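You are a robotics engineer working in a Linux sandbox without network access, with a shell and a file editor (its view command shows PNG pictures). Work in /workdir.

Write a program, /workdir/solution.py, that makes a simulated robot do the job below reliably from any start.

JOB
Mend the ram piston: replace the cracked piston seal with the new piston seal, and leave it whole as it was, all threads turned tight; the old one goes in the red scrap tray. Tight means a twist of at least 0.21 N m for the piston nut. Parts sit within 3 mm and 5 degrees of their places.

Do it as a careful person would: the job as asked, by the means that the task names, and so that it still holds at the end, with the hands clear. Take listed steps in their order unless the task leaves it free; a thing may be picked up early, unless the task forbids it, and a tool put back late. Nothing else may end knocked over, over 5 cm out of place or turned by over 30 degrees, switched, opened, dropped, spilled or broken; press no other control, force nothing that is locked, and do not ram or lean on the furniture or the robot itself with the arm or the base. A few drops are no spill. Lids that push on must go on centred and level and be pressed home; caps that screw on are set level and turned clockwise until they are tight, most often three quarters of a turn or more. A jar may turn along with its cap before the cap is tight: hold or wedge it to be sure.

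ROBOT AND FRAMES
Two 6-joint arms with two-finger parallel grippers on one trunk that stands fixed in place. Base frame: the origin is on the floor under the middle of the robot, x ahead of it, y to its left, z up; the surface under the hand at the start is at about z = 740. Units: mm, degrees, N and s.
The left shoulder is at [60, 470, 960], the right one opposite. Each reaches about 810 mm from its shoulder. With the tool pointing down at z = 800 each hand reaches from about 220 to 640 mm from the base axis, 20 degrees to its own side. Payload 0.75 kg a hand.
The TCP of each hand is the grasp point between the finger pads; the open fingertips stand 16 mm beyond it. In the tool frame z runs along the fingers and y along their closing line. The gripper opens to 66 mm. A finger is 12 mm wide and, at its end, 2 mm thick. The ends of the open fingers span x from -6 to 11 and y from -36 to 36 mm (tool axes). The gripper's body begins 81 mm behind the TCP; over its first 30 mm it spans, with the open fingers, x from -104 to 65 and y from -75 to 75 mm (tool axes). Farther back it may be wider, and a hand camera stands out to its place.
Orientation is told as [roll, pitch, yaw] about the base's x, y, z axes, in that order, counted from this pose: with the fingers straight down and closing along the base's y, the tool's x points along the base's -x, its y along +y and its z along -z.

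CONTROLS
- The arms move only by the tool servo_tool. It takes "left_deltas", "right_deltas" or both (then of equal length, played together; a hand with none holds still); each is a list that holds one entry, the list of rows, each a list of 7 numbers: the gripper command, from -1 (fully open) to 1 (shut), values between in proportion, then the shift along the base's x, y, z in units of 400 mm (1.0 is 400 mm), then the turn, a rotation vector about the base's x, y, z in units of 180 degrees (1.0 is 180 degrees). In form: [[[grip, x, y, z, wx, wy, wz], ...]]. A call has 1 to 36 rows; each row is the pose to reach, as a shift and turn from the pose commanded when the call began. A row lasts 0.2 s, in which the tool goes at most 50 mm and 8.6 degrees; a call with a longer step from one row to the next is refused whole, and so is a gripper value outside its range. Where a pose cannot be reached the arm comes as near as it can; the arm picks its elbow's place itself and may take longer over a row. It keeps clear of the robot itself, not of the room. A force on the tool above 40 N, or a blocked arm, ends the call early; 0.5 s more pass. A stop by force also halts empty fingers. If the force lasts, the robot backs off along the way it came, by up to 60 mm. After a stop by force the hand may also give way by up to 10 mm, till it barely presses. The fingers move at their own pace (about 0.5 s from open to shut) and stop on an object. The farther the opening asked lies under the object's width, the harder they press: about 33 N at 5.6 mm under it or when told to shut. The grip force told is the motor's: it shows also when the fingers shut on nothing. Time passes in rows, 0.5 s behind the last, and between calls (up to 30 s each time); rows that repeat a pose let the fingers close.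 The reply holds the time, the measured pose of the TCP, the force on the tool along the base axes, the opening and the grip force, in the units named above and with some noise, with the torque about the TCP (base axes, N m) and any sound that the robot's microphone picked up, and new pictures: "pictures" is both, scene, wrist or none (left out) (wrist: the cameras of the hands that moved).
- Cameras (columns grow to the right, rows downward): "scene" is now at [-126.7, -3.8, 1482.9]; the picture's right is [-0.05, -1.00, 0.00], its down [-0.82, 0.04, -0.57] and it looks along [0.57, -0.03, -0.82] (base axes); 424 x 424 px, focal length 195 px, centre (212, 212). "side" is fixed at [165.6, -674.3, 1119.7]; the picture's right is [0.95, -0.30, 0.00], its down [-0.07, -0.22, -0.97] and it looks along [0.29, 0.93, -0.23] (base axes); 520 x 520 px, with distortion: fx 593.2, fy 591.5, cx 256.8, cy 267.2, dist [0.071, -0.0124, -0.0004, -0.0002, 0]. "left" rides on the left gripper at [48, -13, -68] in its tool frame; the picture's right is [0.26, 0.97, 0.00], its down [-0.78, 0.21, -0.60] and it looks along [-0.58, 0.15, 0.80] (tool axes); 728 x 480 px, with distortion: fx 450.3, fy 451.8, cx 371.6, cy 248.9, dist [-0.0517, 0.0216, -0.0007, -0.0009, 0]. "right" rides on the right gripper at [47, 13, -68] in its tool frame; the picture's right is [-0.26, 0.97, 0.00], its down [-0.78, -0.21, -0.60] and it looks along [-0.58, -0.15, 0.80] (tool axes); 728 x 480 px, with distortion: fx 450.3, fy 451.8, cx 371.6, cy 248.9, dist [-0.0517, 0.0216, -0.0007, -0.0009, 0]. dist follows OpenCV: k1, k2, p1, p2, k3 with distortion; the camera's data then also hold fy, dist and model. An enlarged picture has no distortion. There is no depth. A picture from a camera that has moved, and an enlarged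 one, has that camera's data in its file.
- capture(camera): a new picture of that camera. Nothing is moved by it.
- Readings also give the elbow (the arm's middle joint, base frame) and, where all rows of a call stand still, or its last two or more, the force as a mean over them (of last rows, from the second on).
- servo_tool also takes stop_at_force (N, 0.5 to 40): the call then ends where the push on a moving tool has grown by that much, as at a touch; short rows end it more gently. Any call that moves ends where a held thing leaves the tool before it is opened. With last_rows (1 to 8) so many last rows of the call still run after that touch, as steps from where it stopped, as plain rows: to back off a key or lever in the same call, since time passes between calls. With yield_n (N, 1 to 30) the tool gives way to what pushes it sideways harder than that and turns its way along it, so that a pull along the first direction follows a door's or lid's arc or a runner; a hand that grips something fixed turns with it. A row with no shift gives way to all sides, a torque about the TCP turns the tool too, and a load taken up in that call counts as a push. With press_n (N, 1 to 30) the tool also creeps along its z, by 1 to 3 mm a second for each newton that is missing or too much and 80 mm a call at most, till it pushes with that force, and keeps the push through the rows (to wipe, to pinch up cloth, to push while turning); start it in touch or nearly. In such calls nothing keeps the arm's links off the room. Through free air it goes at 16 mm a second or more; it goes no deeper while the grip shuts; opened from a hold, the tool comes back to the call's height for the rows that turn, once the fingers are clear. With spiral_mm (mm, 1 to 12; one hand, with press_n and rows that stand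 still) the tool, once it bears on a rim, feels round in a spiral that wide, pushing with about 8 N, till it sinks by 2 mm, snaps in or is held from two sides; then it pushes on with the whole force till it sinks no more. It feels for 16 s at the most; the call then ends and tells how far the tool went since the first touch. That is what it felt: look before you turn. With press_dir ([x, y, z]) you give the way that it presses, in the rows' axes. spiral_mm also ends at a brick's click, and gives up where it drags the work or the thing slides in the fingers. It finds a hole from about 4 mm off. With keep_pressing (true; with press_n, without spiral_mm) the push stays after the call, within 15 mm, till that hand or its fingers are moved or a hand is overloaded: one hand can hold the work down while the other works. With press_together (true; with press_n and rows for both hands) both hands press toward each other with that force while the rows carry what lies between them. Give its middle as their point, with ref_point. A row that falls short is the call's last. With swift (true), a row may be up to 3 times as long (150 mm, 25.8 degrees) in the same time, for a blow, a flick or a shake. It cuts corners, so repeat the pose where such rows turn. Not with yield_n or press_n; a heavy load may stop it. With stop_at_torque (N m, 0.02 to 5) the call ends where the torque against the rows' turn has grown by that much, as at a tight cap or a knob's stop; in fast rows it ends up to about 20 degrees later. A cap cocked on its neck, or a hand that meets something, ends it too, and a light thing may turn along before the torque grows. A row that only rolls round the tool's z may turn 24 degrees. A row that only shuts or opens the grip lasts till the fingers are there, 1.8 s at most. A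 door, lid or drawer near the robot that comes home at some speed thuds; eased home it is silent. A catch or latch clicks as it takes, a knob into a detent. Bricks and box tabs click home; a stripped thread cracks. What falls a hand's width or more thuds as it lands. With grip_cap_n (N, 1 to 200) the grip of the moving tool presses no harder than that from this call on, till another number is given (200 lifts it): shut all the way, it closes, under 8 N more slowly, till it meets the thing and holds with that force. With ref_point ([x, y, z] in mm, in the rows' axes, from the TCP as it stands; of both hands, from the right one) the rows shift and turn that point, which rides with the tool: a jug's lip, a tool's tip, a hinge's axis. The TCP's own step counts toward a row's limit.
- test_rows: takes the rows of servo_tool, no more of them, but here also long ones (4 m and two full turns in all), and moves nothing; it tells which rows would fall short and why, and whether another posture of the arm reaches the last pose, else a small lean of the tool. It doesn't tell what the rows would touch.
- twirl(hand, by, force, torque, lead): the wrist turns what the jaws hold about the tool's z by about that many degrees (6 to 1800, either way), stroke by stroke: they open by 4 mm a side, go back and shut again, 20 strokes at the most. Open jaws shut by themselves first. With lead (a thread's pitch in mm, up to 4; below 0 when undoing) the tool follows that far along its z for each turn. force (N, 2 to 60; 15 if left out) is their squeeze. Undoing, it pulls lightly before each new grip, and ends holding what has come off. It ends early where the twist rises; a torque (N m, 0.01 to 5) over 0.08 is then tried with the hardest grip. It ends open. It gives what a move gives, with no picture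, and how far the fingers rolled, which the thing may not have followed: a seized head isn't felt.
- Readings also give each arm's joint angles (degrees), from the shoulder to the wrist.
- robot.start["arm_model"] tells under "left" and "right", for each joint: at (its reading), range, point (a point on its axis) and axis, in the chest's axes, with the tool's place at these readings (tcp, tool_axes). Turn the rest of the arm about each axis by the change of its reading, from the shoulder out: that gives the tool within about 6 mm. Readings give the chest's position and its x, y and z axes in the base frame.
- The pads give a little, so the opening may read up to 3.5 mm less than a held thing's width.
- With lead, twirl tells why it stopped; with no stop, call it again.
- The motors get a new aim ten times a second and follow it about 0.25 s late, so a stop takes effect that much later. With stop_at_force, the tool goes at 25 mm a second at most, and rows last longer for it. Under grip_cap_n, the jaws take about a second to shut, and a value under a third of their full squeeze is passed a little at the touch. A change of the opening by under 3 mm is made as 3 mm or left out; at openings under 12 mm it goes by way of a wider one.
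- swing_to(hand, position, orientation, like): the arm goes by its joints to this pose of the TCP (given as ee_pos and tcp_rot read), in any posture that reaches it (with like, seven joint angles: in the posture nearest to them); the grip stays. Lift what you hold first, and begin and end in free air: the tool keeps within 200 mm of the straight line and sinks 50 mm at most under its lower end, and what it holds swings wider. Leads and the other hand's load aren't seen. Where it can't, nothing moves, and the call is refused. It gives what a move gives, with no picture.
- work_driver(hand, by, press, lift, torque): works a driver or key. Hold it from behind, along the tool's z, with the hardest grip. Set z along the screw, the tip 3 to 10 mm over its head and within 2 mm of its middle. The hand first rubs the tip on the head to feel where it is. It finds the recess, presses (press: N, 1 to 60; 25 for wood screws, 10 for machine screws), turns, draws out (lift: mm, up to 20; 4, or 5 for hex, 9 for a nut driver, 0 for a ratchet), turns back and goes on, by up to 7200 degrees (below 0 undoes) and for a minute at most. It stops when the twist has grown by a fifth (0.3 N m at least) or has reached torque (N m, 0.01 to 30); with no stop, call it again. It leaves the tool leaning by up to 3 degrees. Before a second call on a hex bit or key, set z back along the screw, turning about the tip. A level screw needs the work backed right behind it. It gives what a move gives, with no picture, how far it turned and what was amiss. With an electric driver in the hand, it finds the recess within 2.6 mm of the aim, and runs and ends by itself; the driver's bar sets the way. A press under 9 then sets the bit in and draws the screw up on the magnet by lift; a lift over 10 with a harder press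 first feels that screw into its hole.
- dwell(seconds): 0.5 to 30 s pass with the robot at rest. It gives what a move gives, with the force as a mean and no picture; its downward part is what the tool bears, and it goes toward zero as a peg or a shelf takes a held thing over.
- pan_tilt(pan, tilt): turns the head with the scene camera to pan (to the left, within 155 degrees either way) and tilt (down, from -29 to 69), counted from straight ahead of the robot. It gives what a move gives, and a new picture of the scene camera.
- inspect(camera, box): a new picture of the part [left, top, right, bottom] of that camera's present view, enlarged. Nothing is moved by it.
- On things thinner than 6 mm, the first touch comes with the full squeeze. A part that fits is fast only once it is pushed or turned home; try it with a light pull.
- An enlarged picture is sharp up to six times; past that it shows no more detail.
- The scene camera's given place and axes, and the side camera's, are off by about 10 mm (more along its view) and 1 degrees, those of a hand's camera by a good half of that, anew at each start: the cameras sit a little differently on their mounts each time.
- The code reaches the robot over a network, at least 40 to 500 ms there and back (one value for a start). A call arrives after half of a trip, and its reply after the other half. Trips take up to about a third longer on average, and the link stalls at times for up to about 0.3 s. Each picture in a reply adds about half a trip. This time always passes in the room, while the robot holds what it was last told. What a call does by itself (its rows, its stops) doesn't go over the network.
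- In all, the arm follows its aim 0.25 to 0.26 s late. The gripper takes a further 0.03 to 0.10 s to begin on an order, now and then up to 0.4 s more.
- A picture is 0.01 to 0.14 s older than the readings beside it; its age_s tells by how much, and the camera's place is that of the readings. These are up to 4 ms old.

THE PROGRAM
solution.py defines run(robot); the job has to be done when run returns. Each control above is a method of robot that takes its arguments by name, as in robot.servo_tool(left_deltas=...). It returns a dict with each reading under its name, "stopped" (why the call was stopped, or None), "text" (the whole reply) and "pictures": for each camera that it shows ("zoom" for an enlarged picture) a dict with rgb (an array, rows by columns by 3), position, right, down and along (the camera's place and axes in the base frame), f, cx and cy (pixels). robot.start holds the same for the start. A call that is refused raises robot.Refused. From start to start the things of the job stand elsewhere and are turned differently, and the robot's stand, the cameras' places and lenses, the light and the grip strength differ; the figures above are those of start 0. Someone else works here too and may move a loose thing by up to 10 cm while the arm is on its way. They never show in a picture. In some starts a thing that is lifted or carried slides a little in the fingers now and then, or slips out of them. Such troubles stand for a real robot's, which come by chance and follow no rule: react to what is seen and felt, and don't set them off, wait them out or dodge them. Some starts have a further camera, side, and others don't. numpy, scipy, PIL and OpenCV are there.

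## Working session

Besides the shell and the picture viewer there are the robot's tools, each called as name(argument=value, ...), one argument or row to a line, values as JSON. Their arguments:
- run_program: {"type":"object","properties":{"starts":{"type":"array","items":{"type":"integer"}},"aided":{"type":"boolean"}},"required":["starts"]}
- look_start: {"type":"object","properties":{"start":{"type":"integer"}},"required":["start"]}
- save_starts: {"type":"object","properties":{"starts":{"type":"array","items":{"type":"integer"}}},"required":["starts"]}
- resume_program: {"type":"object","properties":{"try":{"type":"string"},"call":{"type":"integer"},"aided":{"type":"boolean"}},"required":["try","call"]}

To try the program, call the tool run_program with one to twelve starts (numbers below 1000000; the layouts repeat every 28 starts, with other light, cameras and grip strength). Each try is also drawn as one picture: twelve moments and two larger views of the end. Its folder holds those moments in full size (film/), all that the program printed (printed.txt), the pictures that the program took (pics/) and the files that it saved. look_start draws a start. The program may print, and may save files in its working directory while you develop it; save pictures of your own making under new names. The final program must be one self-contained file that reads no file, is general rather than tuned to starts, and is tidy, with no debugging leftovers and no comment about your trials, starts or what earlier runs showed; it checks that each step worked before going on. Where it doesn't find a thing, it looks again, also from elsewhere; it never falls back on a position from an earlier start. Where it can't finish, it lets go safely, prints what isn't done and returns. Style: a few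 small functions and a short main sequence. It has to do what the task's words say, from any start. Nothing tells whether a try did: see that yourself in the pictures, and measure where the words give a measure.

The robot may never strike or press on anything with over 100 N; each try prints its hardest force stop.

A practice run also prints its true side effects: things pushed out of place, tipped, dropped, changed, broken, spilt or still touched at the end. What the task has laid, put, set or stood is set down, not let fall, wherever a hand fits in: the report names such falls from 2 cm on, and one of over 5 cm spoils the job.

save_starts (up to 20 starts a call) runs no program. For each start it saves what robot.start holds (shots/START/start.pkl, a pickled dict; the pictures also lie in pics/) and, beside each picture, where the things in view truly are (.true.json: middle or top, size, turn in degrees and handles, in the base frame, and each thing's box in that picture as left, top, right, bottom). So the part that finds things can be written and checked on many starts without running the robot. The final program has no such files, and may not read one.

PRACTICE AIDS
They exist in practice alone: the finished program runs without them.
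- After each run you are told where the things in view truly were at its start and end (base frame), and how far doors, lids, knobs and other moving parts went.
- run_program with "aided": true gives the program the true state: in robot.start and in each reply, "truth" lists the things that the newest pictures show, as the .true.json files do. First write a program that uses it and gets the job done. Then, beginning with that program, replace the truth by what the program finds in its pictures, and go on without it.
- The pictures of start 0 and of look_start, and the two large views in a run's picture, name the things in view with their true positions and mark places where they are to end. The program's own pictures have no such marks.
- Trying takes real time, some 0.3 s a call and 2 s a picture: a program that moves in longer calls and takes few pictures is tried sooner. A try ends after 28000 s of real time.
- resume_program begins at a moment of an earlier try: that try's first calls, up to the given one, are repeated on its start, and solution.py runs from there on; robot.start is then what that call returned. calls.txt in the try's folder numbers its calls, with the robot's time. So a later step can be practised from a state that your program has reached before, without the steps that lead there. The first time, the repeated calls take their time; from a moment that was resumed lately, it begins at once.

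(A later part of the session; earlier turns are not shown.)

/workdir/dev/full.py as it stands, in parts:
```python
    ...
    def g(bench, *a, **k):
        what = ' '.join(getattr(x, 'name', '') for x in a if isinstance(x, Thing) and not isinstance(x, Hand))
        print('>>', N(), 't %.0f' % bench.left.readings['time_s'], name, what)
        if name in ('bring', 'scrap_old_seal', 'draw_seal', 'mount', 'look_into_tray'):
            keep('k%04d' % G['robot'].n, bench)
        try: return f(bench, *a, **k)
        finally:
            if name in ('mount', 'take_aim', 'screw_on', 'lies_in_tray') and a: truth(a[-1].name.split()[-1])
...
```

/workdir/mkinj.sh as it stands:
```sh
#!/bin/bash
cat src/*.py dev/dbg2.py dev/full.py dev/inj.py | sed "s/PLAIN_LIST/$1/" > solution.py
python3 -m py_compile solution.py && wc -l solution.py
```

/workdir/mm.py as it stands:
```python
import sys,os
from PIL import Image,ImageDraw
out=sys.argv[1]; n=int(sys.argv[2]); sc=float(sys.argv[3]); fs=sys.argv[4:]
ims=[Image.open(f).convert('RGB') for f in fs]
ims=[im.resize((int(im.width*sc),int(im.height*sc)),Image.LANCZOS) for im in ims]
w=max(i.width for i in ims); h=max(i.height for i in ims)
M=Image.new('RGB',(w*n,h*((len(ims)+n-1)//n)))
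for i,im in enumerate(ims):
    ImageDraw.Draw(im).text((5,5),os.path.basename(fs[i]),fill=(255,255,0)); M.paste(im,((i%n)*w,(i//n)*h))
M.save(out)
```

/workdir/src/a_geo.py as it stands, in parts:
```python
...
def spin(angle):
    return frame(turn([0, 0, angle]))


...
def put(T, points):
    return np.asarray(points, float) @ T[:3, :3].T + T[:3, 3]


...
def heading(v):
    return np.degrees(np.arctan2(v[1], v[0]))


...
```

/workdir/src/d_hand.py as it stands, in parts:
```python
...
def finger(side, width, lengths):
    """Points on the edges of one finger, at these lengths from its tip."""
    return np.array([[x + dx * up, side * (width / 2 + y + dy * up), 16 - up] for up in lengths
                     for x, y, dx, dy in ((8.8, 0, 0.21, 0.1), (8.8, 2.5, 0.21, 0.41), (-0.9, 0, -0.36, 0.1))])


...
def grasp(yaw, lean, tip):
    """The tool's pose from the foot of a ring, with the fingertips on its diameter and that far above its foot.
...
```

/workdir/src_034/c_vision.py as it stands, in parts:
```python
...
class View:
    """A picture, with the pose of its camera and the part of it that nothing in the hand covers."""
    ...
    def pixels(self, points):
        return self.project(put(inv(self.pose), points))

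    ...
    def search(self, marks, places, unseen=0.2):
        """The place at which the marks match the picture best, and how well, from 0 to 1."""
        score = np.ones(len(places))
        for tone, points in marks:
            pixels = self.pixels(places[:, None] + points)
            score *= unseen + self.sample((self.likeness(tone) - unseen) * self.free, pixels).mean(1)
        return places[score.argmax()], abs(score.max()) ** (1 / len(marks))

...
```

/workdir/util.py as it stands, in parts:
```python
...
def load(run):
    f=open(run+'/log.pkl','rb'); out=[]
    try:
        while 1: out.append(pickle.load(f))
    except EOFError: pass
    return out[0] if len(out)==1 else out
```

```bash
cd /workdir; grep -v '^$' runs/035_start201/printed.txt | awk '/>> #204 /,/#345/' | cut -c1-220 | head -90
```

```text
>> #204 t 335 scrap_old_seal 
KEEP k0204 #204 t 334.8
>> #205 t 336 bring piston body
KEEP k0205 #205 t 336.3
>> #205 t 336 take piston body
    #208 l settle(1) miss [-2.1  1.5 -2.4  0.2  0.3 -0.3] [463.3 279.  922.6] [-0.2 -0.3  0.3] F [-0.4, 0.5, 0.5] Tz -0.03 w 65.9
    #209 fit piston body on ram q 0.82 [457.  280.7 825.1] [-0.   0.3  0.6] moved [-0.7  0.2 -0.1] tilt 0.3
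    #214 l settle(5) miss [-0.6  0.5  0.  -0.1  0.1 -0. ] [461.1 280.2 885.2] [ 0.1 -0.1  0. ] F [3.7, -2.1, -0.2] Tz -0.04 w 65.9
    #215 l jaws(1) 0.0 [461.1 280.7 885.2] [ 0.1 -0.1  0.1] F [3.0, -0.4, 0.3] Tz 0.0 w 33.7
>> #215 t 354 lift_off piston body
    #225 l push(10) 99.0 -> -0.2 [459.6 279.8 984.4] [-0.3 -0.1  0.3] F [-0.2, 0.2, -4.5] Tz -0.04 w 33.7
>> #225 t 370 stand_between_hands piston body
    #229 l settle(1) miss [-2.2  0.5 -3.3  0.3  0.6 -0.2] [404.3 176.6 837.5] [-0.3 -0.6  0.2] F [0.7, -0.9, -3.2] Tz 0.01 w 33.3
    #231 l settle(1) miss [-1.5  0.6 -1.3  0.3 -0.  -0.3] [315.6  19.4 815.5] [-0.3  0.   0.3] F [-0.6, 0.9, -3.0] Tz -0.06 w 33.3
    #238 l push(7) -30.0 -> 16.3 [317.5  18.7 801.8] [-0.5 -0.3  0.3] F [1.1, -3.8, 4.8] Tz -0.04 w 33.3
    #240 l jaws(1) 66.0 [317.5  18.7 802. ] [-0.5 -0.2  0.4] F [1.4, -1.6, -2.4] Tz 0.03 w 65.9
>> #240 t 394 draw_seal 
KEEP k0240 #240 t 393.5
    #243 l settle(1) miss [-0.7 -1.5  0.8 -0.   0.  -0. ] [314.1 108.4 788.4] [-35.1 -35.2 -84.9] F [-1.1, 0.5, -0.7] Tz 0.01 w 65.9
    #244 search [333.4  18.1 743.7] 0.61
    #244 fit piston body on table q 0.77 [334.1  20.4 743.7] [-0.6 -1.3  0.1] moved [20.7  2.2  3. ] tilt 1.4
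    #245 l settle(1) miss [-0.4 -1.8  2.3 -0.2 -0.2 -0.5] [333.5  61.5 771.1] [-34.9 -34.9 -84.4] F [0.3, 1.1, -1.1] Tz -0.02 w 65.9
    #246 search [331.1  20.8 744.4] 0.55
    #246 fit piston body on table q 0.84 [329.8  19.7 743.5] [ 0.3  0.3 -0.8] moved [-3.3 -1.1  1.2] tilt 0.4
    #248 l settle(2) miss [ 0.5 -1.3  0.9 -0.2 -0.2  0.3] [329.4  35.7 765.5] [-35.2 -34.8 -85.2] F [-1.4, 2.0, -0.1] Tz -0.08 w 65.9
    #249 search [329.9  19.6 744.7] 0.49
    #249 fit piston body on table q 0.76 [328.4  19.7 744.3] [ 0.  -0.1 -0.8] moved [-1.5  0.1  0.6] tilt 0.1
    #252 l settle(3) miss [ 0.3  0.2  0.4 -0.1  0.1  0.1] [328.1  28.3 764.4] [-35.1 -35.2 -85.1] F [-0.8, 1.3, 0.3] Tz 0.0 w 65.9
    #253 l jaws(1) 0.0 [328.2  28.2 764.4] [-35.1 -35.2 -85.1] F [-1.5, 1.6, 0.1] Tz 0.03 w 47.4
    #264 l push(11) -10.0 -> 8.3 [331.   24.  762.7] [-35.2 -36.  -85.2] F [0.0, -1.6, 23.7] Tz -0.02 w 47.4
    #266 r settle(1) miss [-1.1  0.  -0.7  0.1  0.1  0.4] [314.5 -70.1 816.1] [ 41.1 -41.4  82.6] F [0.2, -0.4, -0.5] Tz 0.07 w 65.9
    #267 search [331.4  18.1 749.7] 0.45
    #267 fit piston body on table q 0.63 [329.4  20.1 749. ] [1.3 3.6 0.3] moved [16.   2.   8.3] tilt 3.8
    #269 r settle(2) miss [ 0.7 -1.6 -0.8 -0.3  0.1 -0.2] [333.  -17.9 806. ] [ 41.7 -41.6  83.1] F [-2.5, -2.2, -0.4] Tz -0.02 w 65.9
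    #270 search [329.7  18.6 749.1] 0.37
    #270 fit piston body on table q 0.65 [328.8  21.2 748.6] [ 1.2  0.4 -0.3] moved [-4.9  2.5  0.6] tilt 1.2
    #278 r settle(8) miss [-2.   1.4  1.2  0.1 -0.2  0.5] [331.2   4.4 795.4] [ 41.2 -41.3  82.4] F [-3.9, -14.7, 4.6] Tz -0.42 w 65.1
    #279 search [329.2  20.  748.8] 0.39
    #279 fit piston body on table q 0.61 [328.1  19.8 748.7] [-0.6 -0.4 -0.6] moved [-1.1 -0.2  0.9] tilt 0.7
   !! #281 stopped in row 3 (right hand): the force on the tool passed its limit at 41 N (the readings are from after the stop) (hand on the other arm); the commanded pose is now the measured one []
>> #281 t 462 recover cracked seal
    #284 l jaws(1) 66.0 [345.   10.1 788.2] [-37.2 -39.4 -82.2] F [0.3, 1.2, -3.5] Tz 0.02 w 65.9
    #288 l settle(2) miss [ 0.8 -1.4  0.1  0.1 -0.1  0.1] [ 399.2  331.4 1019.9] [-0.1  0.1 -0.1] F [1.3, -1.2, 0.8] Tz 0.01 w 65.9
cracked seal: stopped in row 3 (right hand): the force on the tool passed its limit at 41 N (the readings are from after the stop) (hand on the other arm); the commanded pose is now the measured one; trying again
>> #289 t 481 recover cracked seal
    #291 r settle(1) miss [-1.6  0.1 -1.1 -0.2  0.1  0.1] [ 401.6 -270.1 1021.1] [ 0.2 -0.1 -0.1] F [0.4, 0.5, 0.5] Tz -0.03 w 65.9
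>> #291 t 485 look_for_seal cracked seal
    #294 l settle(2) miss [ 2.4  0.8 -2.1  0.1 -0.1 -0.3] [296.   17.3 857.8] [-0.1  0.1  0.3] F [2.6, -4.6, -0.2] Tz 0.03 w 65.9
    #295 fit piston body on table q 0.76 [333.9   4.3 740. ] [0.6 0.9 0.1] moved [ 20.4 -13.8  -0.7] tilt 1.0
    #295 fit piston body on table q 0.60 [333.1   4.1 740.6] [0.4 1.1 1. ] moved [ 19.7 -14.   -0.1] tilt 1.2
    #295 fit piston body on table q 0.60 [333.8   4.6 740.1] [0.9 0.9 1.2] moved [ 20.3 -13.5  -0.6] tilt 1.2
    #295 fit piston body on table q 0.56 [333.3   4.2 740.6] [0.5 1.  0.5] moved [ 19.9 -13.9  -0.1] tilt 1.1
    #295 fit piston body on table q 0.00 [313.4  18.1 740.7] [0.  0.  0.9] moved [0. 0. 0.] tilt 0.0
    #295 fit piston body on table q 0.62 [333.6   4.3 740.2] [0.5 0.9 0.5] moved [ 20.2 -13.8  -0.5] tilt 1.1
    #295 fit piston body on table q 0.54 [332.9   4.4 744.1] [ 0.7 -0.5  0.6] moved [ 19.5 -13.8   3.4] tilt 0.8
    #295 fit piston body on table q 0.00 [313.4  18.1 740.7] [0.  0.  0.9] moved [0. 0. 0.] tilt 0.0
    #295 fit piston body on table q 0.49 [333.    4.3 743.4] [ 0.6 -0.2  0.5] moved [ 19.6 -13.8   2.7] tilt 0.6
    #295 fit piston body on table q 0.00 [313.4  18.1 740.7] [0.  0.  0.9] moved [0. 0. 0.] tilt 0.0
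    #295 fit piston body on table q 0.51 [332.8   4.4 745.1] [ 0.7 -0.8  1.1] moved [ 19.3 -13.7   4.4] tilt 1.1
    #295 fit piston body on table q 0.00 [313.4  18.1 740.7] [0.  0.  0.9] moved [0. 0. 0.] tilt 0.0
    #295 fit piston body on table q 0.52 [333.    4.3 743.6] [ 0.7 -0.3  0.5] moved [ 19.6 -13.8   2.9] tilt 0.8
    #295 fit piston body on table q 0.00 [313.4  18.1 740.7] [0.  0.  0.9] moved [0. 0. 0.] tilt 0.0
    #295 fit piston body on table q 0.69 [333.6   4.5 740.4] [0.8 0.9 0.9] moved [ 20.1 -13.6  -0.3] tilt 1.1
    #297 l settle(1) miss [-1.2  0.   1.8  0.   0.2  0.2] [318.1  18.1 833.9] [-0.  -0.2 -0.2] F [-1.7, 3.1, 0.0] Tz -0.03 w 65.9
    #298 fit piston body on table q 0.77 [334.2   3.8 740.1] [ 0.7  0.7 -0.6] moved [ 20.7 -14.3  -0.6] tilt 1.0
    #300 l settle(1) miss [-0.   0.1  4.2 -0.1 -0.3 -0.2] [315.7   3.7 855.9] [0.1 0.3 0.2] F [4.6, -7.9, -0.7] Tz -0.01 w 65.9
    #301 fit piston body on table q 0.81 [333.2   3.5 740.2] [ 0.7  0.9 -0.5] moved [-0.9 -0.3  0.1] tilt 1.1
    #301 fit piston body on table q 0.77 [333.2   3.5 740.2] [0.7 0.9 0.1] moved [-0. -0.  0.] tilt 1.1
    #301 fit piston body on table q 0.68 [332.7   3.  740.7] [ 0.2  1.1 -0.8] moved [-0.5 -0.4  0.6] tilt 1.1
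    #301 fit piston body on table q 0.64 [333.1   3.6 740.3] [ 0.8  0.9 -0.5] moved [-0.1  0.1  0.1] tilt 1.2
    #301 fit piston body on table q 0.57 [333.1   3.6 740.3] [0.8 0.9 0.2] moved [-0.1  0.2  0.1] tilt 1.2
    #301 fit piston body on table q 0.00 [333.2   3.5 740.2] [ 0.   0.  -0.5] moved [0. 0. 0.] tilt 0.0
    #301 fit piston body on table q 0.56 [333.1   3.6 740.1] [0.8 1.  0.3] moved [-0.1  0.1 -0. ] tilt 1.3
    #301 fit piston body on table q 0.00 [333.2   3.5 740.2] [ 0.   0.  -0.5] moved [0. 0. 0.] tilt 0.0
    #301 fit piston body on table q 0.50 [332.1   3.  747.5] [ 0.7 -1.1 -0.6] moved [-1.1 -0.5  7.3] tilt 1.3
    #301 fit piston body on table q 0.00 [333.2   3.5 740.2] [ 0.   0.  -0.5] moved [0. 0. 0.] tilt 0.0
    #301 fit piston body on table q 0.53 [332.3   3.  745.9] [ 0.6 -0.6 -0.9] moved [-0.9 -0.5  5.7] tilt 0.9
    #301 fit piston body on table q 0.00 [333.2   3.5 740.2] [ 0.   0.  -0.5] moved [0. 0. 0.] tilt 0.0
    #301 fit piston body on table q 0.50 [332.5   3.  744.7] [ 0.5 -0.3 -0.9] moved [-0.8 -0.5  4.6] tilt 0.6
    #301 fit piston body on table q 0.00 [333.2   3.5 740.2] [ 0.   0.  -0.5] moved [0. 0. 0.] tilt 0.0
    #301 fit piston body on table q 0.51 [332.5   3.  743.5] [ 0.5  0.2 -1.3] moved [-0.7 -0.5  3.4] tilt 0.5
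    #301 fit piston body on table q 0.00 [333.2   3.5 740.2] [ 0.   0.  -0.5] moved [0. 0. 0.] tilt 0.0
    #301 fit piston body on table q 0.69 [332.8   3.1 740.7] [ 0.3  0.9 -0.4] moved [-0.4 -0.3  0.6] tilt 1.0
>> #301 t 504 draw_seal 
KEEP k0301 #301 t 503.5
    #305 l settle(3) miss [-2.   1.2 -1.5  0.3  0.4 -0.1] [335.2  91.1 790.2] [-35.1 -35.7 -84.9] F [1.1, -0.4, -1.6] Tz -0.07 w 65.9
    #306 search [351.2   3.5 744.2] 0.60
    #306 fit piston body on table q 0.79 [353.    4.5 744. ] [-0.5 -0.9 -0.1] moved [19.8  1.   3.8] tilt 1.0
    #308 l settle(2) miss [-1.8  0.8  0.2 -0.1  0.3 -0.1] [354.   42.9 773.8] [-34.8 -35.4 -85. ] F [-0.6, 1.1, 0.5] Tz 0.0 w 65.9
    #309 search [350.2   4.9 745. ] 0.49
```

View /workdir/runs/035_start201/film.png

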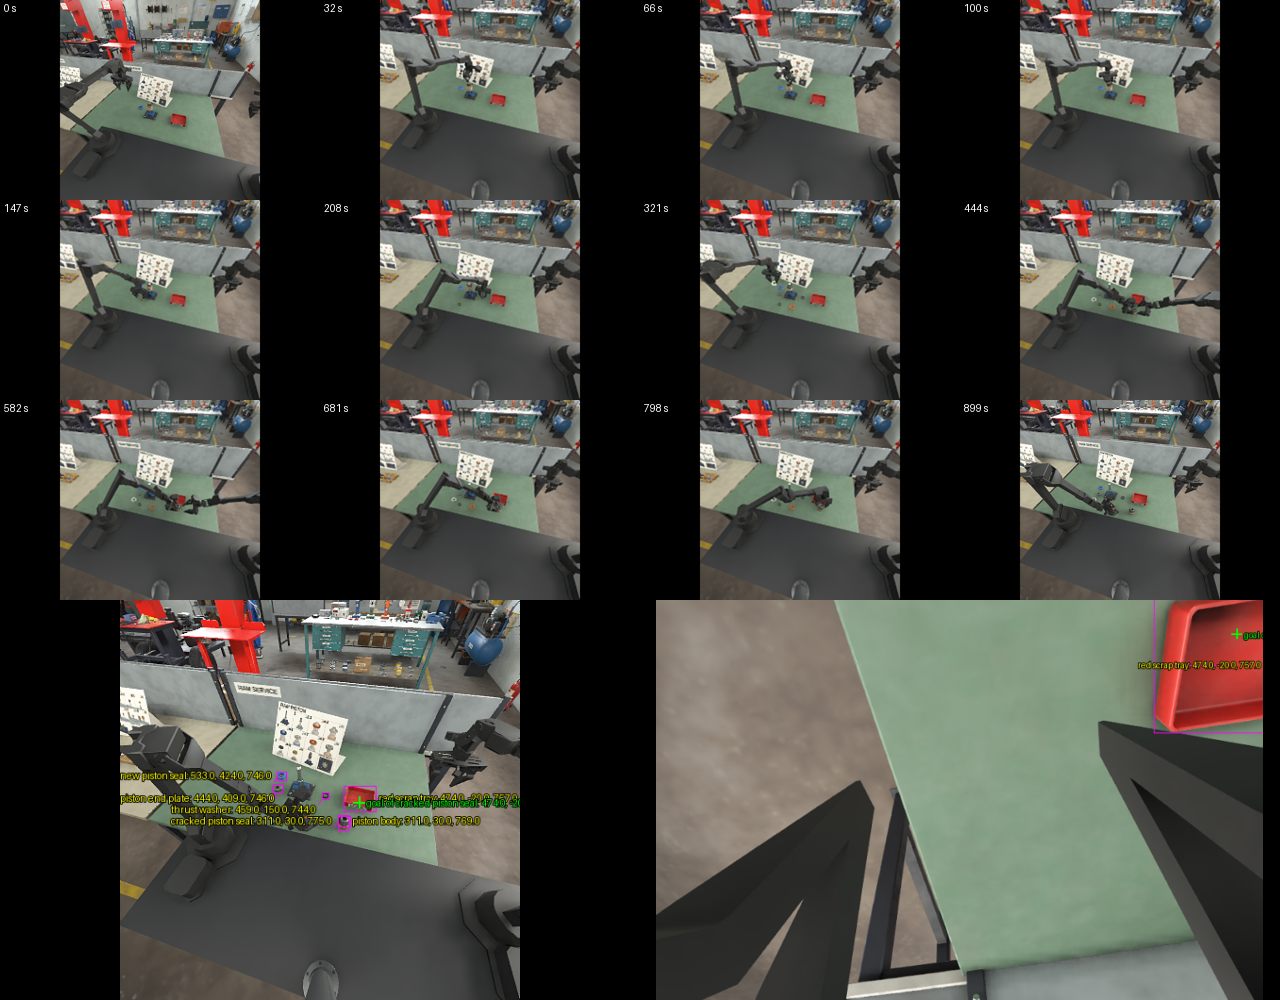

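```bash
cd /workdir; for s in 201 210 205; do echo == $s; grep -v '^$' runs/035_start$s/printed.txt | grep -E '^(>>|[a-zA-Z])|!!' | grep -v KEEP | cut -c1-200 | awk 'NR>14' | uniq | head -60; done
```

```text
== 201
>> #116 t 192 lift_off thrust washer
>> #119 t 197 lay_aside thrust washer
>> #134 t 219 bring end plate
>> #134 t 219 take end plate
>> #145 t 238 lift_off end plate
>> #150 t 246 lay_aside end plate
>> #160 t 261 bring guide ring
>> #160 t 261 take guide ring
>> #166 t 273 lift_off guide ring
>> #171 t 282 lay_aside guide ring
>> #181 t 297 bring back-up ring
>> #181 t 297 take back-up ring
>> #188 t 309 lift_off back-up ring
>> #193 t 317 lay_aside back-up ring
>> #204 t 335 scrap_old_seal 
>> #205 t 336 bring piston body
>> #205 t 336 take piston body
>> #215 t 354 lift_off piston body
>> #225 t 370 stand_between_hands piston body
>> #240 t 394 draw_seal 
   !! #281 stopped in row 3 (right hand): the force on the tool passed its limit at 41 N (the readings are from after the stop) (hand on the other arm); the commanded pose is now the measured one []
>> #281 t 462 recover cracked seal
cracked seal: stopped in row 3 (right hand): the force on the tool passed its limit at 41 N (the readings are from after the stop) (hand on the other arm); the commanded pose is now the measured one; 
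>> #289 t 481 recover cracked seal
>> #291 t 485 look_for_seal cracked seal
>> #301 t 504 draw_seal 
   !! #344 stopped in row 3 (right hand): the force on the tool passed its limit at 40 N (the readings are from after the stop) (hand on the other arm); the commanded pose is now the measured one []
>> #344 t 579 recover cracked seal
cracked seal: stopped in row 3 (right hand): the force on the tool passed its limit at 40 N (the readings are from after the stop) (hand on the other arm); the commanded pose is now the measured one; 
>> #353 t 599 recover cracked seal
>> #355 t 604 look_for_seal cracked seal
>> #368 t 627 draw_seal 
   !! #416 stopped in row 3 (right hand): the force on the tool passed its limit at 42 N (the readings are from after the stop) (hand on the other arm); the commanded pose is now the measured one []
>> #416 t 712 recover cracked seal
cracked seal: stopped in row 3 (right hand): the force on the tool passed its limit at 42 N (the readings are from after the stop) (hand on the other arm); the commanded pose is now the measured one; 
>> #427 t 736 recover cracked seal
>> #429 t 741 look_for_seal cracked seal
cracked seal: the pose is out of reach; trying again
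>> #440 t 762 recover cracked seal
>> #441 t 763 look_for_seal cracked seal
>> #451 t 781 bring piston body
>> #451 t 781 take piston body
>> #468 t 811 stand_between_hands piston body
   !! #470 stopped in row 3 (left hand): the force on the tool passed its limit at 40 N (the readings are from after the stop); the commanded pose is now the measured one []
piston body: stopped in row 3 (left hand): the force on the tool passed its limit at 40 N (the readings are from after the stop); the commanded pose is now the measured one; trying again
>> #470 t 812 recover piston body
>> #471 t 814 stand_between_hands piston body
piston body: row 1 steps farther than a row can; nothing moved; trying again
>> #473 t 816 recover piston body
>> #474 t 817 stand_between_hands piston body
piston body: row 1 steps farther than a row can; nothing moved; trying again
>> #475 t 817 recover piston body
>> #476 t 818 stand_between_hands piston body
>> #492 t 841 draw_seal 
>> #495 t 848 recover cracked seal
cracked seal: row 1 steps farther than a row can; nothing moved; trying again
>> #497 t 851 recover cracked seal
>> #498 t 852 look_for_seal cracked seal
>> #513 t 879 draw_seal 
>> #514 t 886 recover cracked seal
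== 210
>> #142 t 226 bring end plate
>> #142 t 226 take end plate
>> #151 t 241 lift_off end plate
>> #156 t 249 lay_aside end plate
>> #170 t 269 bring guide ring
>> #170 t 269 take guide ring
>> #176 t 280 lift_off guide ring
>> #181 t 288 lay_aside guide ring
>> #197 t 312 bring back-up ring
>> #197 t 312 take back-up ring
>> #210 t 333 lift_off back-up ring
>> #214 t 340 lay_aside back-up ring
>> #228 t 361 scrap_old_seal 
>> #229 t 362 bring piston body
>> #229 t 362 take piston body
>> #239 t 380 lift_off piston body
>> #249 t 396 stand_between_hands piston body
>> #264 t 418 draw_seal 
   !! #297 stopped in row 3 (right hand): the force on the tool passed its limit at 40 N (the readings are from after the stop) (hand on the other arm); the commanded pose is now the measured one []
>> #297 t 474 recover cracked seal
cracked seal: stopped in row 3 (right hand): the force on the tool passed its limit at 40 N (the readings are from after the stop) (hand on the other arm); the commanded pose is now the measured one; 
>> #304 t 491 recover cracked seal
>> #306 t 496 look_for_seal cracked seal
cracked seal: the pose is out of reach; trying again
>> #336 t 549 recover cracked seal
>> #337 t 550 look_for_seal cracked seal
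>> #346 t 567 draw_seal 
   !! #392 stopped in row 5 (left hand): the force on the tool passed its limit at 40 N (the readings are from after the stop); the commanded pose is now the measured one []
>> #392 t 645 recover cracked seal
cracked seal: stopped in row 5 (left hand): the force on the tool passed its limit at 40 N (the readings are from after the stop); the commanded pose is now the measured one; trying again
>> #406 t 672 recover cracked seal
>> #409 t 678 look_for_seal cracked seal
>> #468 t 778 bring piston body
>> #468 t 778 take piston body
>> #480 t 801 stand_between_hands piston body
piston body: row 1 steps farther than a row can; nothing moved; trying again
>> #481 t 801 recover piston body
piston body: the pose is out of reach; trying again
>> #482 t 802 recover piston body
>> #483 t 804 stand_between_hands piston body
>> #497 t 822 draw_seal 
   !! #511 stopped in row 4 (left hand): the force on the tool passed its limit at 56 N (the readings are from after the stop); the commanded pose is now the measured one []
>> #511 t 846 recover cracked seal
cracked seal: stopped in row 4 (left hand): the force on the tool passed its limit at 56 N (the readings are from after the stop); the commanded pose is now the measured one; trying again
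>> #519 t 862 recover cracked seal
>> #521 t 865 look_for_seal cracked seal
>> #532 t 885 draw_seal 
>> #637 t 1063 lies_in_tray cracked seal
>> #644 t 1075 build_up 
>> #644 t 1075 bring piston body
>> #644 t 1075 take piston body
>> #658 t 1098 mount piston body
>> #658 t 1098 take_aim piston body
>> #666 t 1112 thread piston body
   !! #694 stopped in row 4 (left hand): the held thing left the tool; the commanded pose is now the measured one []
piston body: stopped in row 4 (left hand): the held thing left the tool; the commanded pose is now the measured one; trying again
>> #694 t 1151 recover piston body
>> #696 t 1154 take piston body
   !! #751 stopped in row 8 (left hand): the force on the tool passed its limit at 40 N (the readings are from after the stop); the commanded pose is now the measured one []
piston body: stopped in row 8 (left hand): the force on the tool passed its limit at 40 N (the readings are from after the stop); the commanded pose is now the measured one; trying again
== 205
   !! #123 stopped in row 6 (left hand): the held thing left the tool; the commanded pose is now the measured one ['heard: thud']
end plate: stopped in row 6 (left hand): the held thing left the tool; the commanded pose is now the measured one; trying again
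>> #123 t 202 recover end plate
>> #125 t 204 take end plate
   !! #186 stopped in row 11 (left hand): the force on the tool passed its limit at 44 N (the readings are from after the stop); the commanded pose is now the measured one []
end plate: stopped in row 11 (left hand): the force on the tool passed its limit at 44 N (the readings are from after the stop); the commanded pose is now the measured one; trying again
>> #186 t 314 recover end plate
>> #186 t 314 take end plate
   !! #248 stopped in row 11 (left hand): the force on the tool passed its limit at 42 N (the readings are from after the stop); the commanded pose is now the measured one []
end plate: stopped in row 11 (left hand): the force on the tool passed its limit at 42 N (the readings are from after the stop); the commanded pose is now the measured one; trying again
>> #248 t 419 recover end plate
>> #248 t 419 take end plate
end plate: the jaws missed it; trying again
>> #343 t 589 recover end plate
>> #344 t 591 take end plate
   !! #425 stopped in row 11 (left hand): the force on the tool passed its limit at 42 N (the readings are from after the stop); the commanded pose is now the measured one []
end plate: stopped in row 11 (left hand): the force on the tool passed its limit at 42 N (the readings are from after the stop); the commanded pose is now the measured one; trying again
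>> #425 t 737 recover end plate
>> #425 t 737 take end plate
end plate: the jaws missed it; trying again
>> #497 t 858 recover end plate
>> #498 t 860 take end plate
end plate: the jaws missed it; trying again
>> #543 t 943 recover end plate
>> #544 t 944 take end plate
Stopped: the end plate was not found. Not done: take apart, scrap old seal, build up, tighten nut
>> #621 t 1083 clear_hands 
cpu 151.57076304900002
```

```bash
cd /workdir; grep -l "on the other arm" runs/*/printed.txt; grep -h "!!" runs/03[0-5]*/printed.txt | grep -o "([a-z ]* on [a-z ]*)" | sort | uniq -c
```

```text
runs/035_start201/printed.txt
runs/035_start210/printed.txt
      4 (hand on the other arm)
```

```bash
cd /workdir; cat util.py; python3 - <<'E'
import util, numpy as np
for run,a,b in (('035_start201',262,282),('035_start210',286,298)):
    st,L=util.load(run)[:2] if isinstance(util.load(run),tuple) else (None,None)
    for i in range(a,b):
        n,k,o=L[i-1]
        print(i, 'L',o['left_ee_pos'],o['left_ft_force'],o['left_torque'],'R',o['right_ee_pos'],o['right_ft_force'],o['right_torque'],o['right_width'])
    print(o['left_joint angles'],o['right_joint angles'],o['left_tcp_rot'],o['right_tcp_rot'])
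E
```

```text
import pickle
def load(run):
    f=open(run+'/log.pkl','rb'); out=[]
    try:
        while 1: out.append(pickle.load(f))
    except EOFError: pass
    return out[0] if len(out)==1 else outTraceback (most recent call last):
  File "<stdin>", line 3, in <module>
  File "/workdir/util.py", line 3, in load
    f=open(run+'/log.pkl','rb'); out=[]
FileNotFoundError: [Errno 2] No such file or directory: '035_start201/log.pkl'
```

```bash
cd /workdir; grep -v '^$' runs/035_start210/printed.txt | awk '/>> #264 /,/>> #297/' | cut -c1-200; ls runs/035_start210/film runs/035_start201/film; ls runs/035_start210/pics | head
```

```text
>> #264 t 418 draw_seal 
KEEP k0264 #264 t 417.6
    #267 l settle(1) miss [-0.6 -2.7  4.  -0.7 -0.  -0.4] [310.6 108.9 783.9] [-34.5 -34.7 -84.7] F [-0.8, 0.9, -0.6] Tz 0.04 w 65.5
    #268 search [295.   17.4 745.4] 0.56
    #268 fit piston body on table q 0.80 [291.9   7.9 744.1] [-3.7  1.6 -1.8] moved [-18.1  -9.5   4.7] tilt 4.0
    #269 l settle(1) miss [-0.1 -2.6 -1.8  0.   0.2 -0.2] [293.3  52.1 770.1] [-35.  -35.4 -84.8] F [-1.2, 3.1, 0.3] Tz -0.05 w 65.5
    #270 search [297.2  10.7 739.3] 0.58
    #270 fit piston body on table q 0.83 [296.4   9.3 738.4] [ 0.4 -0.5 -1.6] moved [ 3.2 -1.3  1.1] tilt 0.6
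    #274 l settle(4) miss [ 0.5 -1.   0.8 -0.2 -0.1  0. ] [295.7  24.9 760.5] [-35.  -34.9 -85. ] F [2.3, -3.2, -1.9] Tz -0.09 w 65.5
    #275 search [297.2   9.1 738.7] 0.60
    #275 fit piston body on table q 0.71 [298.1   9.6 738.3] [ 0.2 -0.1 -1.6] moved [ 1.9  0.5 -0.3] tilt 0.2
    #277 l settle(2) miss [-0.   0.5  0.   0.   0.   0.2] [298.1  17.9 758.9] [-35.3 -35.2 -85.1] F [-0.3, -0.3, 0.2] Tz 0.04 w 65.5
    #278 l jaws(1) 0.0 [298.4  17.5 759.4] [-35.4 -35.3 -85. ] F [-0.9, 0.7, 0.2] Tz -0.1 w 48.6
    #285 l push(7) -10.0 -> 9.0 [301.2  13.5 758.4] [-35.4 -36.1 -85. ] F [-2.4, 4.2, 23.1] Tz 0.09 w 48.4
    #287 r settle(1) miss [-1.5  0.2  2.6 -0.  -0.2  0.6] [311.5 -71.  811.4] [ 41.2 -41.4  82.3] F [-0.4, -1.0, -1.0] Tz 0.06 w 66.1
    #288 search [322.   17.4 739.4] 0.50
    #288 fit piston body on table q 0.67 [322.3  16.6 739.3] [-0.7 -1.7 -1. ] moved [12.3 -0.9 -0.1] tilt 1.9
    #290 r settle(2) miss [-1.  -0.3 -1.1 -0.1  0.1  0.6] [321.2 -20.4 798.3] [ 41.1 -41.6  82.4] F [0.7, -0.9, 0.5] Tz 0.0 w 66.1
    #291 search [318.2  17.4 740.1] 0.39
    #291 fit piston body on table q 0.59 [317.7  19.  740.5] [ 1.5 -0.1 -1.1] moved [-2.5  1.6  0.4] tilt 1.5
    #295 r settle(4) miss [-0.2  1.3  1.8  0.   0.3 -0.4] [317.7   2.  786.4] [ 41.3 -41.5  83.4] F [-6.7, -22.3, 8.8] Tz 1.11 w 66.1
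    #296 search [318.5  17.5 741.5] 0.37
    #296 fit piston body on table q 0.61 [317.5  18.5 740.7] [-0.2  0.  -0.9] moved [0.  1.  1.2] tilt 0.2
   !! #297 stopped in row 3 (right hand): the force on the tool passed its limit at 40 N (the readings are from after the stop) (hand on the other arm); the commanded pose is now the measured one []
>> #297 t 474 recover cracked seal
runs/035_start201/film:
00_0s.png
01_32s.png
02_66s.png
03_100s.png
04_147s.png
05_208s.png
06_321s.png
07_444s.png
08_582s.png
09_681s.png
10_798s.png
11_899s.png

runs/035_start210/film:
00_0s.png
01_45s.png
02_92s.png
03_131s.png
04_205s.png
05_320s.png
06_491s.png
07_645s.png
08_800s.png
09_941s.png
10_1161s.png
11_1403s.png
000_left.json
000_left.png
000_right.json
000_right.png
000_scene.json
000_scene.png
000_side.json
000_side.png
005_right.json
005_right.png
```

```bash
cd /workdir; python3 - <<'E'
import util, numpy as np
for run,a,b in (('runs/035_start201',268,282),('runs/035_start210',288,298)):
    L=util.load(run)
    for i in range(a,b):
        n,k,o=L[i]
        print(i, 'L',o['left_ee_pos'],o['left_ft_force'],o['left_torque'],'R',o['right_ee_pos'],o['right_ft_force'],o['right_torque'],o['right_width'])
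    print(o['left_joint angles'],o['right_joint angles'],o['left_tcp_rot'],o['right_tcp_rot'])
E
python3 mm.py t.png 2 1.0 runs/035_start201/ov279*.jpg runs/035_start210/ov296*.jpg runs/035_start201/film/07_444s.png runs/035_start210/pics/000_side.png
```

```text
268 L [331.1, 24.2, 762.5] [1.5, -2.0, 24.4] [-0.13, 0.05, -0.06] R [332.0, -21.7, 803.4] [-1.0, -2.4, 0.5] [0.04, -0.02, 0.0] 65.9
269 L [331.1, 24.2, 762.5] [1.1, -2.3, 24.2] [-0.13, 0.1, -0.03] R [333.0, -17.9, 806.0] [-2.5, -2.2, -0.4] [0.06, -0.01, -0.02] 65.9
270 L [331.1, 24.2, 762.5] [0.8, -2.0, 23.9] [-0.1, 0.1, -0.04] R [333.1, -17.8, 806.0] [-1.4, -2.2, 1.3] [0.01, 0.03, 0.04] 65.9
271 L [331.2, 24.4, 762.4] [-0.5, -1.0, 25.1] [-0.27, 0.17, 0.1] R [329.4, 2.8, 794.6] [-3.6, -8.6, 2.2] [-0.01, -0.05, -0.14] 65.5
272 L [331.4, 24.6, 762.3] [-1.6, 1.4, 24.0] [-0.38, 0.11, 0.34] R [330.9, 3.7, 795.6] [-2.0, -7.2, 1.4] [0.01, 0.0, -0.12] 65.1
273 L [331.3, 24.6, 762.3] [-1.9, 0.8, 24.8] [-0.33, 0.23, 0.26] R [330.8, 3.7, 795.7] [-3.4, -8.3, 2.0] [0.04, 0.03, -0.13] 65.5
274 L [331.4, 24.7, 762.2] [-1.3, 1.8, 25.3] [-0.4, 0.19, 0.42] R [330.8, 3.9, 795.7] [-5.6, -13.3, 4.2] [0.01, -0.04, -0.27] 65.5
275 L [331.5, 25.1, 762.5] [-1.4, 1.7, 24.9] [-0.52, 0.08, 0.5] R [331.2, 4.1, 795.3] [-5.5, -13.8, 4.8] [-0.05, -0.27, -0.47] 65.1
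276 L [331.5, 25.1, 762.5] [-1.2, 2.1, 24.5] [-0.59, 0.11, 0.45] R [331.3, 4.2, 795.4] [-5.9, -14.9, 5.8] [-0.03, -0.24, -0.33] 65.1
277 L [331.5, 25.1, 762.5] [-1.7, 1.8, 25.9] [-0.52, -0.05, 0.59] R [331.1, 4.2, 795.5] [-4.3, -14.6, 1.9] [-0.04, 0.01, -0.32] 65.5
278 L [331.5, 25.2, 762.5] [-2.3, 3.1, 24.6] [-0.65, 0.08, 0.5] R [331.2, 4.4, 795.4] [-3.9, -14.7, 4.6] [0.02, -0.16, -0.42] 65.1
279 L [331.5, 25.2, 762.5] [-2.2, 2.9, 25.9] [-0.63, -0.01, 0.57] R [331.1, 4.4, 795.5] [-3.8, -16.6, 3.7] [0.01, -0.14, -0.47] 65.5
280 L [331.9, 25.5, 762.3] [-3.0, 6.7, 26.1] [-1.08, -0.06, 0.63] R [332.3, 5.2, 795.3] [-10.0, -26.9, 11.4] [0.1, -0.26, -0.69] 64.4
281 L [332.2, 26.5, 762.6] [-1.1, 2.6, 2.6] [-0.2, -0.09, 0.09] R [332.3, 5.9, 795.5] [-0.8, -2.6, 1.1] [0.0, -0.08, -0.21] 65.5
[47.2, 40.6, 0.0, 106.4, 99.0, 31.0, -131.0] [48.3, 40.2, 0.0, 102.9, 102.1, 35.4, -129.2] [-2.5, -47.5, -87.5] [6.8, -54.4, 84.0]
288 L [301.1, 13.4, 758.5] [-1.3, 3.1, 22.1] [-0.12, -0.08, -0.01] R [311.5, -70.9, 811.5] [0.4, 0.1, -1.3] [0.01, 0.02, 0.05] 66.1
289 L [301.1, 13.4, 758.5] [-1.3, 3.0, 23.0] [-0.1, -0.1, -0.02] R [315.7, -22.9, 795.9] [-1.5, -2.1, 0.7] [0.03, 0.07, 0.02] 66.1
290 L [301.1, 13.4, 758.5] [-1.9, 3.2, 23.4] [-0.11, -0.06, 0.0] R [321.2, -20.4, 798.3] [0.7, -0.9, 0.5] [0.03, 0.06, 0.0] 66.1
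291 L [301.1, 13.4, 758.5] [-0.5, 2.4, 23.1] [-0.12, -0.09, 0.04] R [321.3, -20.3, 798.4] [-0.4, -0.6, 0.9] [0.03, 0.08, 0.01] 66.1
292 L [301.2, 13.5, 758.3] [-0.5, 2.9, 21.9] [-0.38, -0.09, -0.18] R [316.4, 0.2, 787.2] [-4.5, -10.7, 6.7] [0.12, 0.25, 0.37] 66.1
293 L [301.3, 13.9, 757.8] [-1.1, 4.8, 22.0] [-0.47, -0.06, -0.34] R [316.7, 0.7, 786.6] [-5.8, -15.5, 5.4] [-0.03, 0.22, 0.61] 66.1
294 L [301.8, 14.9, 757.2] [-0.6, 5.9, 23.2] [-0.62, 0.3, -0.48] R [317.4, 1.7, 786.1] [-6.3, -17.9, 7.2] [0.03, 0.33, 0.73] 66.1
295 L [302.0, 15.2, 757.2] [-1.2, 8.0, 22.2] [-0.84, 0.5, -0.64] R [317.7, 2.0, 786.4] [-6.7, -22.3, 8.8] [0.1, 0.39, 1.11] 66.1
296 L [302.0, 15.3, 757.2] [-1.3, 7.1, 23.5] [-0.74, 0.35, -0.6] R [317.7, 2.0, 786.2] [-6.4, -20.3, 7.8] [0.12, 0.47, 1.1] 66.1
297 L [302.8, 16.2, 757.0] [-0.9, 3.5, 3.0] [-0.01, 0.24, -0.14] R [318.5, 2.8, 786.1] [0.3, -1.9, 1.5] [0.03, 0.14, 0.19] 66.1
[52.2, 39.7, 0.0, 109.3, 108.0, 27.0, -139.2] [50.8, 39.3, 0.0, 106.9, 111.8, 32.1, -142.2] [1.8, -46.2, -91.5] [-2.8, -53.5, 92.1]
```

View /workdir/t.png

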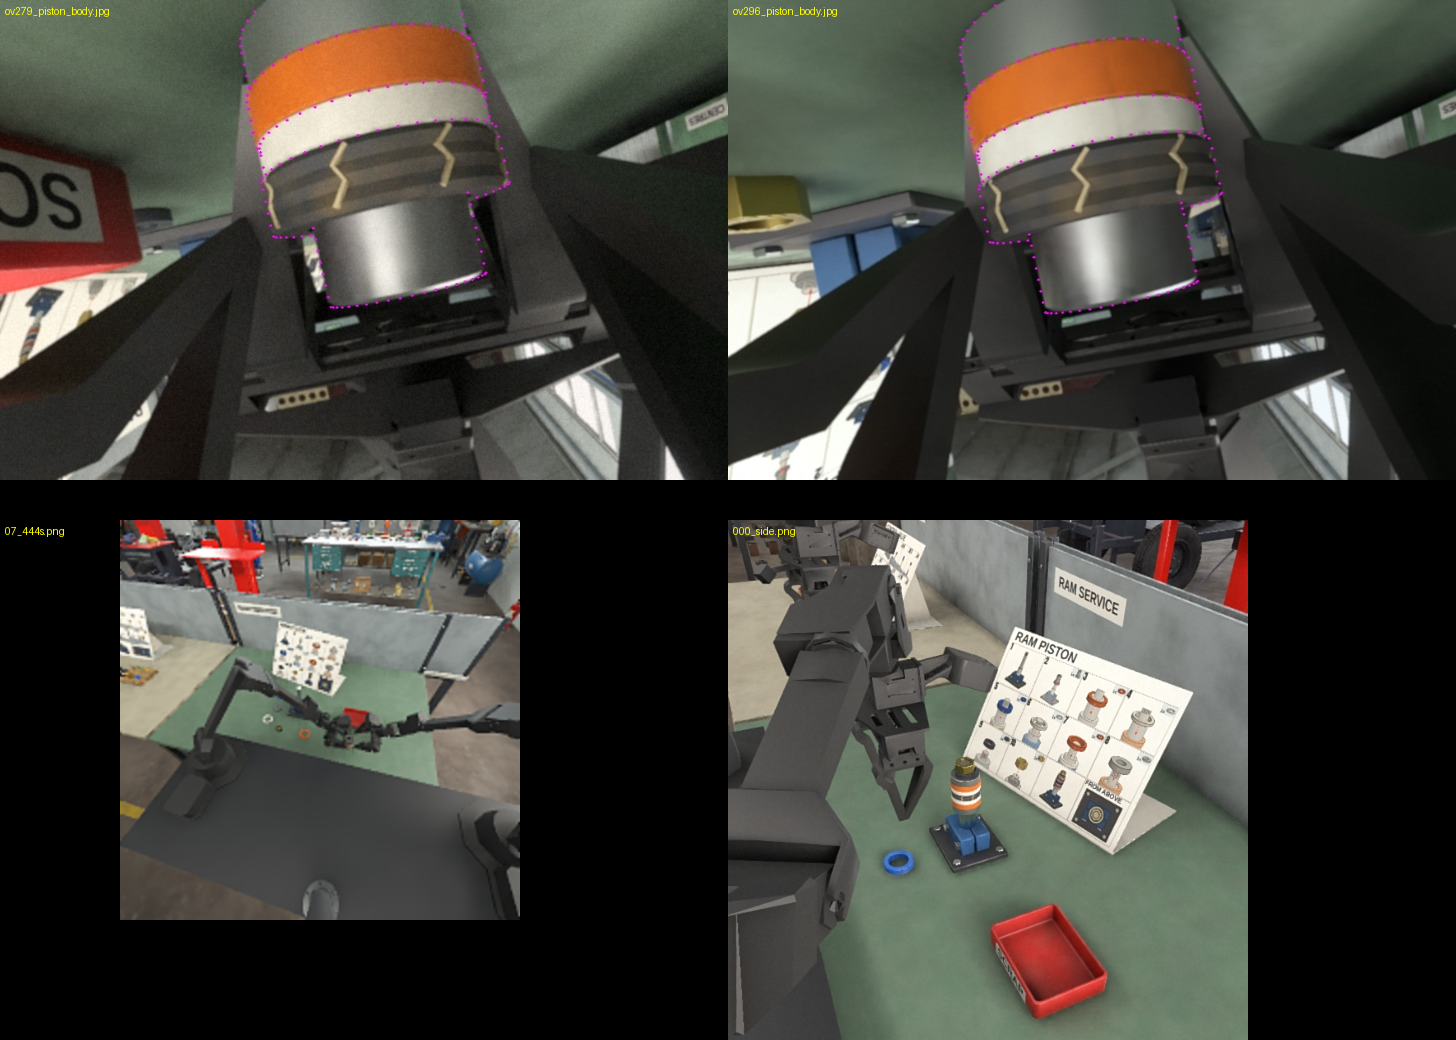

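```bash
cd /workdir; cat > t_draw.py <<'E'
import re,glob,sys
for p in sorted(sum((glob.glob('runs/%s*/printed.txt'%r) for r in sys.argv[1:]),[])):
    L=[l.rstrip() for l in open(p) if l.strip()]
    idx=[i for i,l in enumerate(L) if l.startswith('>>') and 'draw_seal' in l]
    for i in idx[:1]:
        seg=[]
        for l in L[i+1:]:
            if l.startswith('>>'): break
            seg.append(l)
        nums=lambda l:[[float(x) for x in re.split('[ ,]+',g.strip())] for g in re.findall(r'\[([-0-9., e]+)\]',l)]
        try:
            lj=next(l for l in seg if ' l jaws' in l); lp=next(l for l in seg if ' l push' in l)
            rs=[l for l in seg if ' r settle' in l]
            rj=[l for l in seg if ' r jaws' in l]; rp=[l for l in seg if ' r push' in l]
            a,b=nums(lj),nums(lp)
            print(p[5:-12], 'Lshift',[round(y-x,1) for x,y in zip(a[0],b[0])], 'Fz',b[2][2], '| R', [ (nums(l)[3][1], float(re.search(r'Tz (\S+)',l)[1])) for l in rs[2:4]], '| shut', (nums(rj[0])[2], rj[0].split()[-1]) if rj else None, re.search(r'push\S+ \S+ -> \S+',rp[0])[0] if rp else None, len(idx))
        except Exception as e: print(p,'?',e)
E
python3 t_draw.py 031 032 035
```

```text
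031_start103 Lshift [2.0, -0.7, -0.7] Fz 23.0 | R [(-1.5, 0.0), (2.7, -0.02)] | shut ([0.4, 3.0, 0.4], '49.6') push(21) 38.5 -> -14.3 1
031_start106 Lshift [2.0, -2.4, -1.4] Fz 22.0 | R [(-2.8, 0.03), (-1.5, -0.01)] | shut ([-1.3, -3.2, 1.0], '49.6') push(19) 38.5 -> -7.7 1
031_start107 Lshift [0.9, -3.1, -0.2] Fz 23.8 | R [(-2.0, -0.05), (-1.4, -0.03)] | shut ([0.6, -1.8, -0.1], '49.5') push(19) 38.5 -> -13.8 1
031_start108 Lshift [1.9, -3.1, -0.9] Fz 22.1 | R [(-0.3, 0.04), (-0.9, 0.03)] | shut ([0.2, -0.3, 0.3], '49.7') push(15) 38.5 -> -6.1 1
031_start109 Lshift [1.6, -3.0, -2.0] Fz 24.0 | R [(-3.1, 0.05), (2.0, 0.07)] | shut ([2.3, 2.8, -0.1], '49.7') push(13) 38.5 -> -0.9 1
031_start111 Lshift [1.3, -2.6, -0.9] Fz 23.1 | R [(-1.5, 0.1), (0.9, 0.06)] | shut ([-0.2, 0.8, 0.3], '49.6') push(21) 38.5 -> -13.2 1
031_start118 Lshift [1.7, -2.0, -1.7] Fz 26.1 | R [(0.7, 0.06), (-1.9, 0.01)] | shut ([-1.5, -2.4, 0.3], '49.3') push(18) 38.5 -> -8.3 1
031_start122 Lshift [1.3, -2.6, -1.8] Fz 24.9 | R [(-3.6, 0.06), (-0.5, 0.05)] | shut ([0.1, -0.3, 0.4], '49.6') push(12) 38.5 -> -2.7 1
031_start123 Lshift [1.3, -1.1, -0.3] Fz 24.1 | R [(-2.4, -0.03), (-3.8, 0.05)] | shut ([-2.3, -4.0, 2.5], '49.5') push(19) 38.5 -> -10.0 1
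031_start124 Lshift [1.7, -3.4, -1.4] Fz 23.7 | R [(-1.1, 0.06), (1.4, -0.05)] | shut ([-0.6, -1.0, -0.3], '49.5') push(17) 38.5 -> -1.4 1
031_start127 Lshift [2.6, -3.1, -0.8] Fz 24.2 | R [(-2.0, 0.05), (-2.5, 0.06)] | shut ([-1.0, -1.2, 0.0], '49.5') push(17) 38.5 -> -7.5 1
032_start110 Lshift [2.1, -2.8, -0.9] Fz 25.3 | R [(0.6, -0.03), (-2.7, 0.04)] | shut ([-0.5, -1.5, -0.2], '48.7') push(17) 38.5 -> -3.0 1
032_start118 Lshift [2.0, -2.7, -1.6] Fz 27.0 | R [(-1.7, -0.04), (3.1, -0.06)] | shut ([2.0, 2.9, -0.4], '49.3') push(17) 38.5 -> -3.6 1
032_start34 Lshift [1.9, -2.7, -1.2] Fz 23.1 | R [(-0.6, -0.05), (-3.5, 0.04)] | shut ([-2.0, -3.7, 2.6], '49.4') push(21) 38.5 -> -14.9 1
032_start36 Lshift [2.0, -3.3, -2.1] Fz 26.1 | R [(-2.8, 0.08), (1.2, 0.05)] | shut ([-1.8, -0.5, 0.4], '48.1') push(17) 38.5 -> -3.3 1
035_start200 Lshift [0.5, -2.3, -1.3] Fz 23.1 | R [(-1.1, 0.0), (-0.9, 0.02)] | shut ([-2.1, -2.5, -0.1], '49.7') push(18) 38.5 -> -9.2 1
035_start201 Lshift [2.8, -4.2, -1.7] Fz 23.7 | R [(-14.7, -0.42)] | shut None None 5
035_start202 Lshift [2.3, -3.1, -2.7] Fz 22.4 | R [(-2.4, 0.01), (-1.3, 0.02)] | shut ([-0.9, -0.2, -0.2], '49.5') push(21) 38.5 -> -16.2 1
035_start203 Lshift [1.7, -2.8, -0.4] Fz 21.2 | R [(-0.5, -0.04), (-1.1, 0.06)] | shut ([0.3, -1.4, 0.5], '49.2') push(18) 38.5 -> -8.3 1
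035_start204 Lshift [1.0, -3.8, -1.4] Fz 24.5 | R [(-1.7, 0.06), (-0.5, 0.08)] | shut ([-1.1, -1.9, -0.2], '49.3') push(21) 38.5 -> -12.4 1
035_start206 Lshift [1.6, -3.4, -1.6] Fz 25.4 | R [(-1.7, 0.01), (-2.3, 0.04)] | shut ([-1.8, -2.8, 0.1], '49.6') push(21) 38.5 -> -15.8 1
035_start207 Lshift [0.7, -0.7, -1.5] Fz 24.4 | R [(-1.3, 0.02), (1.0, -0.08)] | shut ([0.7, 2.1, 0.0], '49.6') push(15) 38.5 -> -3.9 1
035_start208 Lshift [1.4, -2.2, -1.5] Fz 22.8 | R [(-2.3, 0.03), (2.1, -0.01)] | shut ([0.9, 1.9, -0.5], '49.4') push(15) 38.5 -> -2.3 1
035_start209 Lshift [1.1, -2.7, -1.0] Fz 23.7 | R [(-2.0, 0.02), (-5.3, 0.35)] | shut ([-3.6, -6.0, 2.5], '49.6') push(19) 38.5 -> -9.6 1
035_start210 Lshift [2.8, -4.0, -1.0] Fz 23.1 | R [(-22.3, 1.11)] | shut None None 4
035_start211 Lshift [2.1, -2.7, -0.9] Fz 22.7 | R [(0.2, 0.02), (1.8, 0.05)] | shut ([1.2, 2.0, 0.3], '49.6') push(15) 38.5 -> -5.1 1
```

```bash
cd /workdir; cat > t_fing.py <<'E'
import pickle,sys,util,glob
exec(''.join(open(p).read() for p in sorted(glob.glob('src/*.py'))))
out=[]
for run in sys.argv[1:]:
    L=util.load('runs/'+run); F=[]
    f=open('runs/%s/fits.pkl'%run,'rb')
    try:
        while 1: F.append(pickle.load(f))
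    except EOFError: pass
    R=[x for x in F if x[3]=='piston body' and 'right' in L[x[0]][2]['pictures']]
    n,vp,free,name,base,prior,pose,q=R[2]
    v=View(L[n][2]['pictures']['right'],vp)
    im=(255*(v.rgb/255.)**0.55).astype(np.uint8).copy()
    P=pose@spin(-heading(pose[:3,0]))
    H=P@spin(-90)@grasp(0,45,3)
    for side in (1,-1):
        pts=finger(side,48,(0,20,40,55)).reshape(4,3,3)
        for k,c in zip(range(3),((255,0,0),(0,255,0),(0,255,255))):
            cv2.polylines(im,[v.pixels(put(H,pts[:,k])).astype(np.int32)],False,c,1,cv2.LINE_AA)
    cv2.putText(im,run,(5,20),0,0.6,(255,255,0),1)
    out.append(im)
rows=[np.hstack(out[i:i+2]) for i in range(0,len(out),2)]
cv2.imwrite('t.png',np.vstack(rows)[...,::-1])
E
python3 t_fing.py 035_start201 035_start210 035_start209 035_start207 035_start200 035_start211
```

```text
(no output)
```

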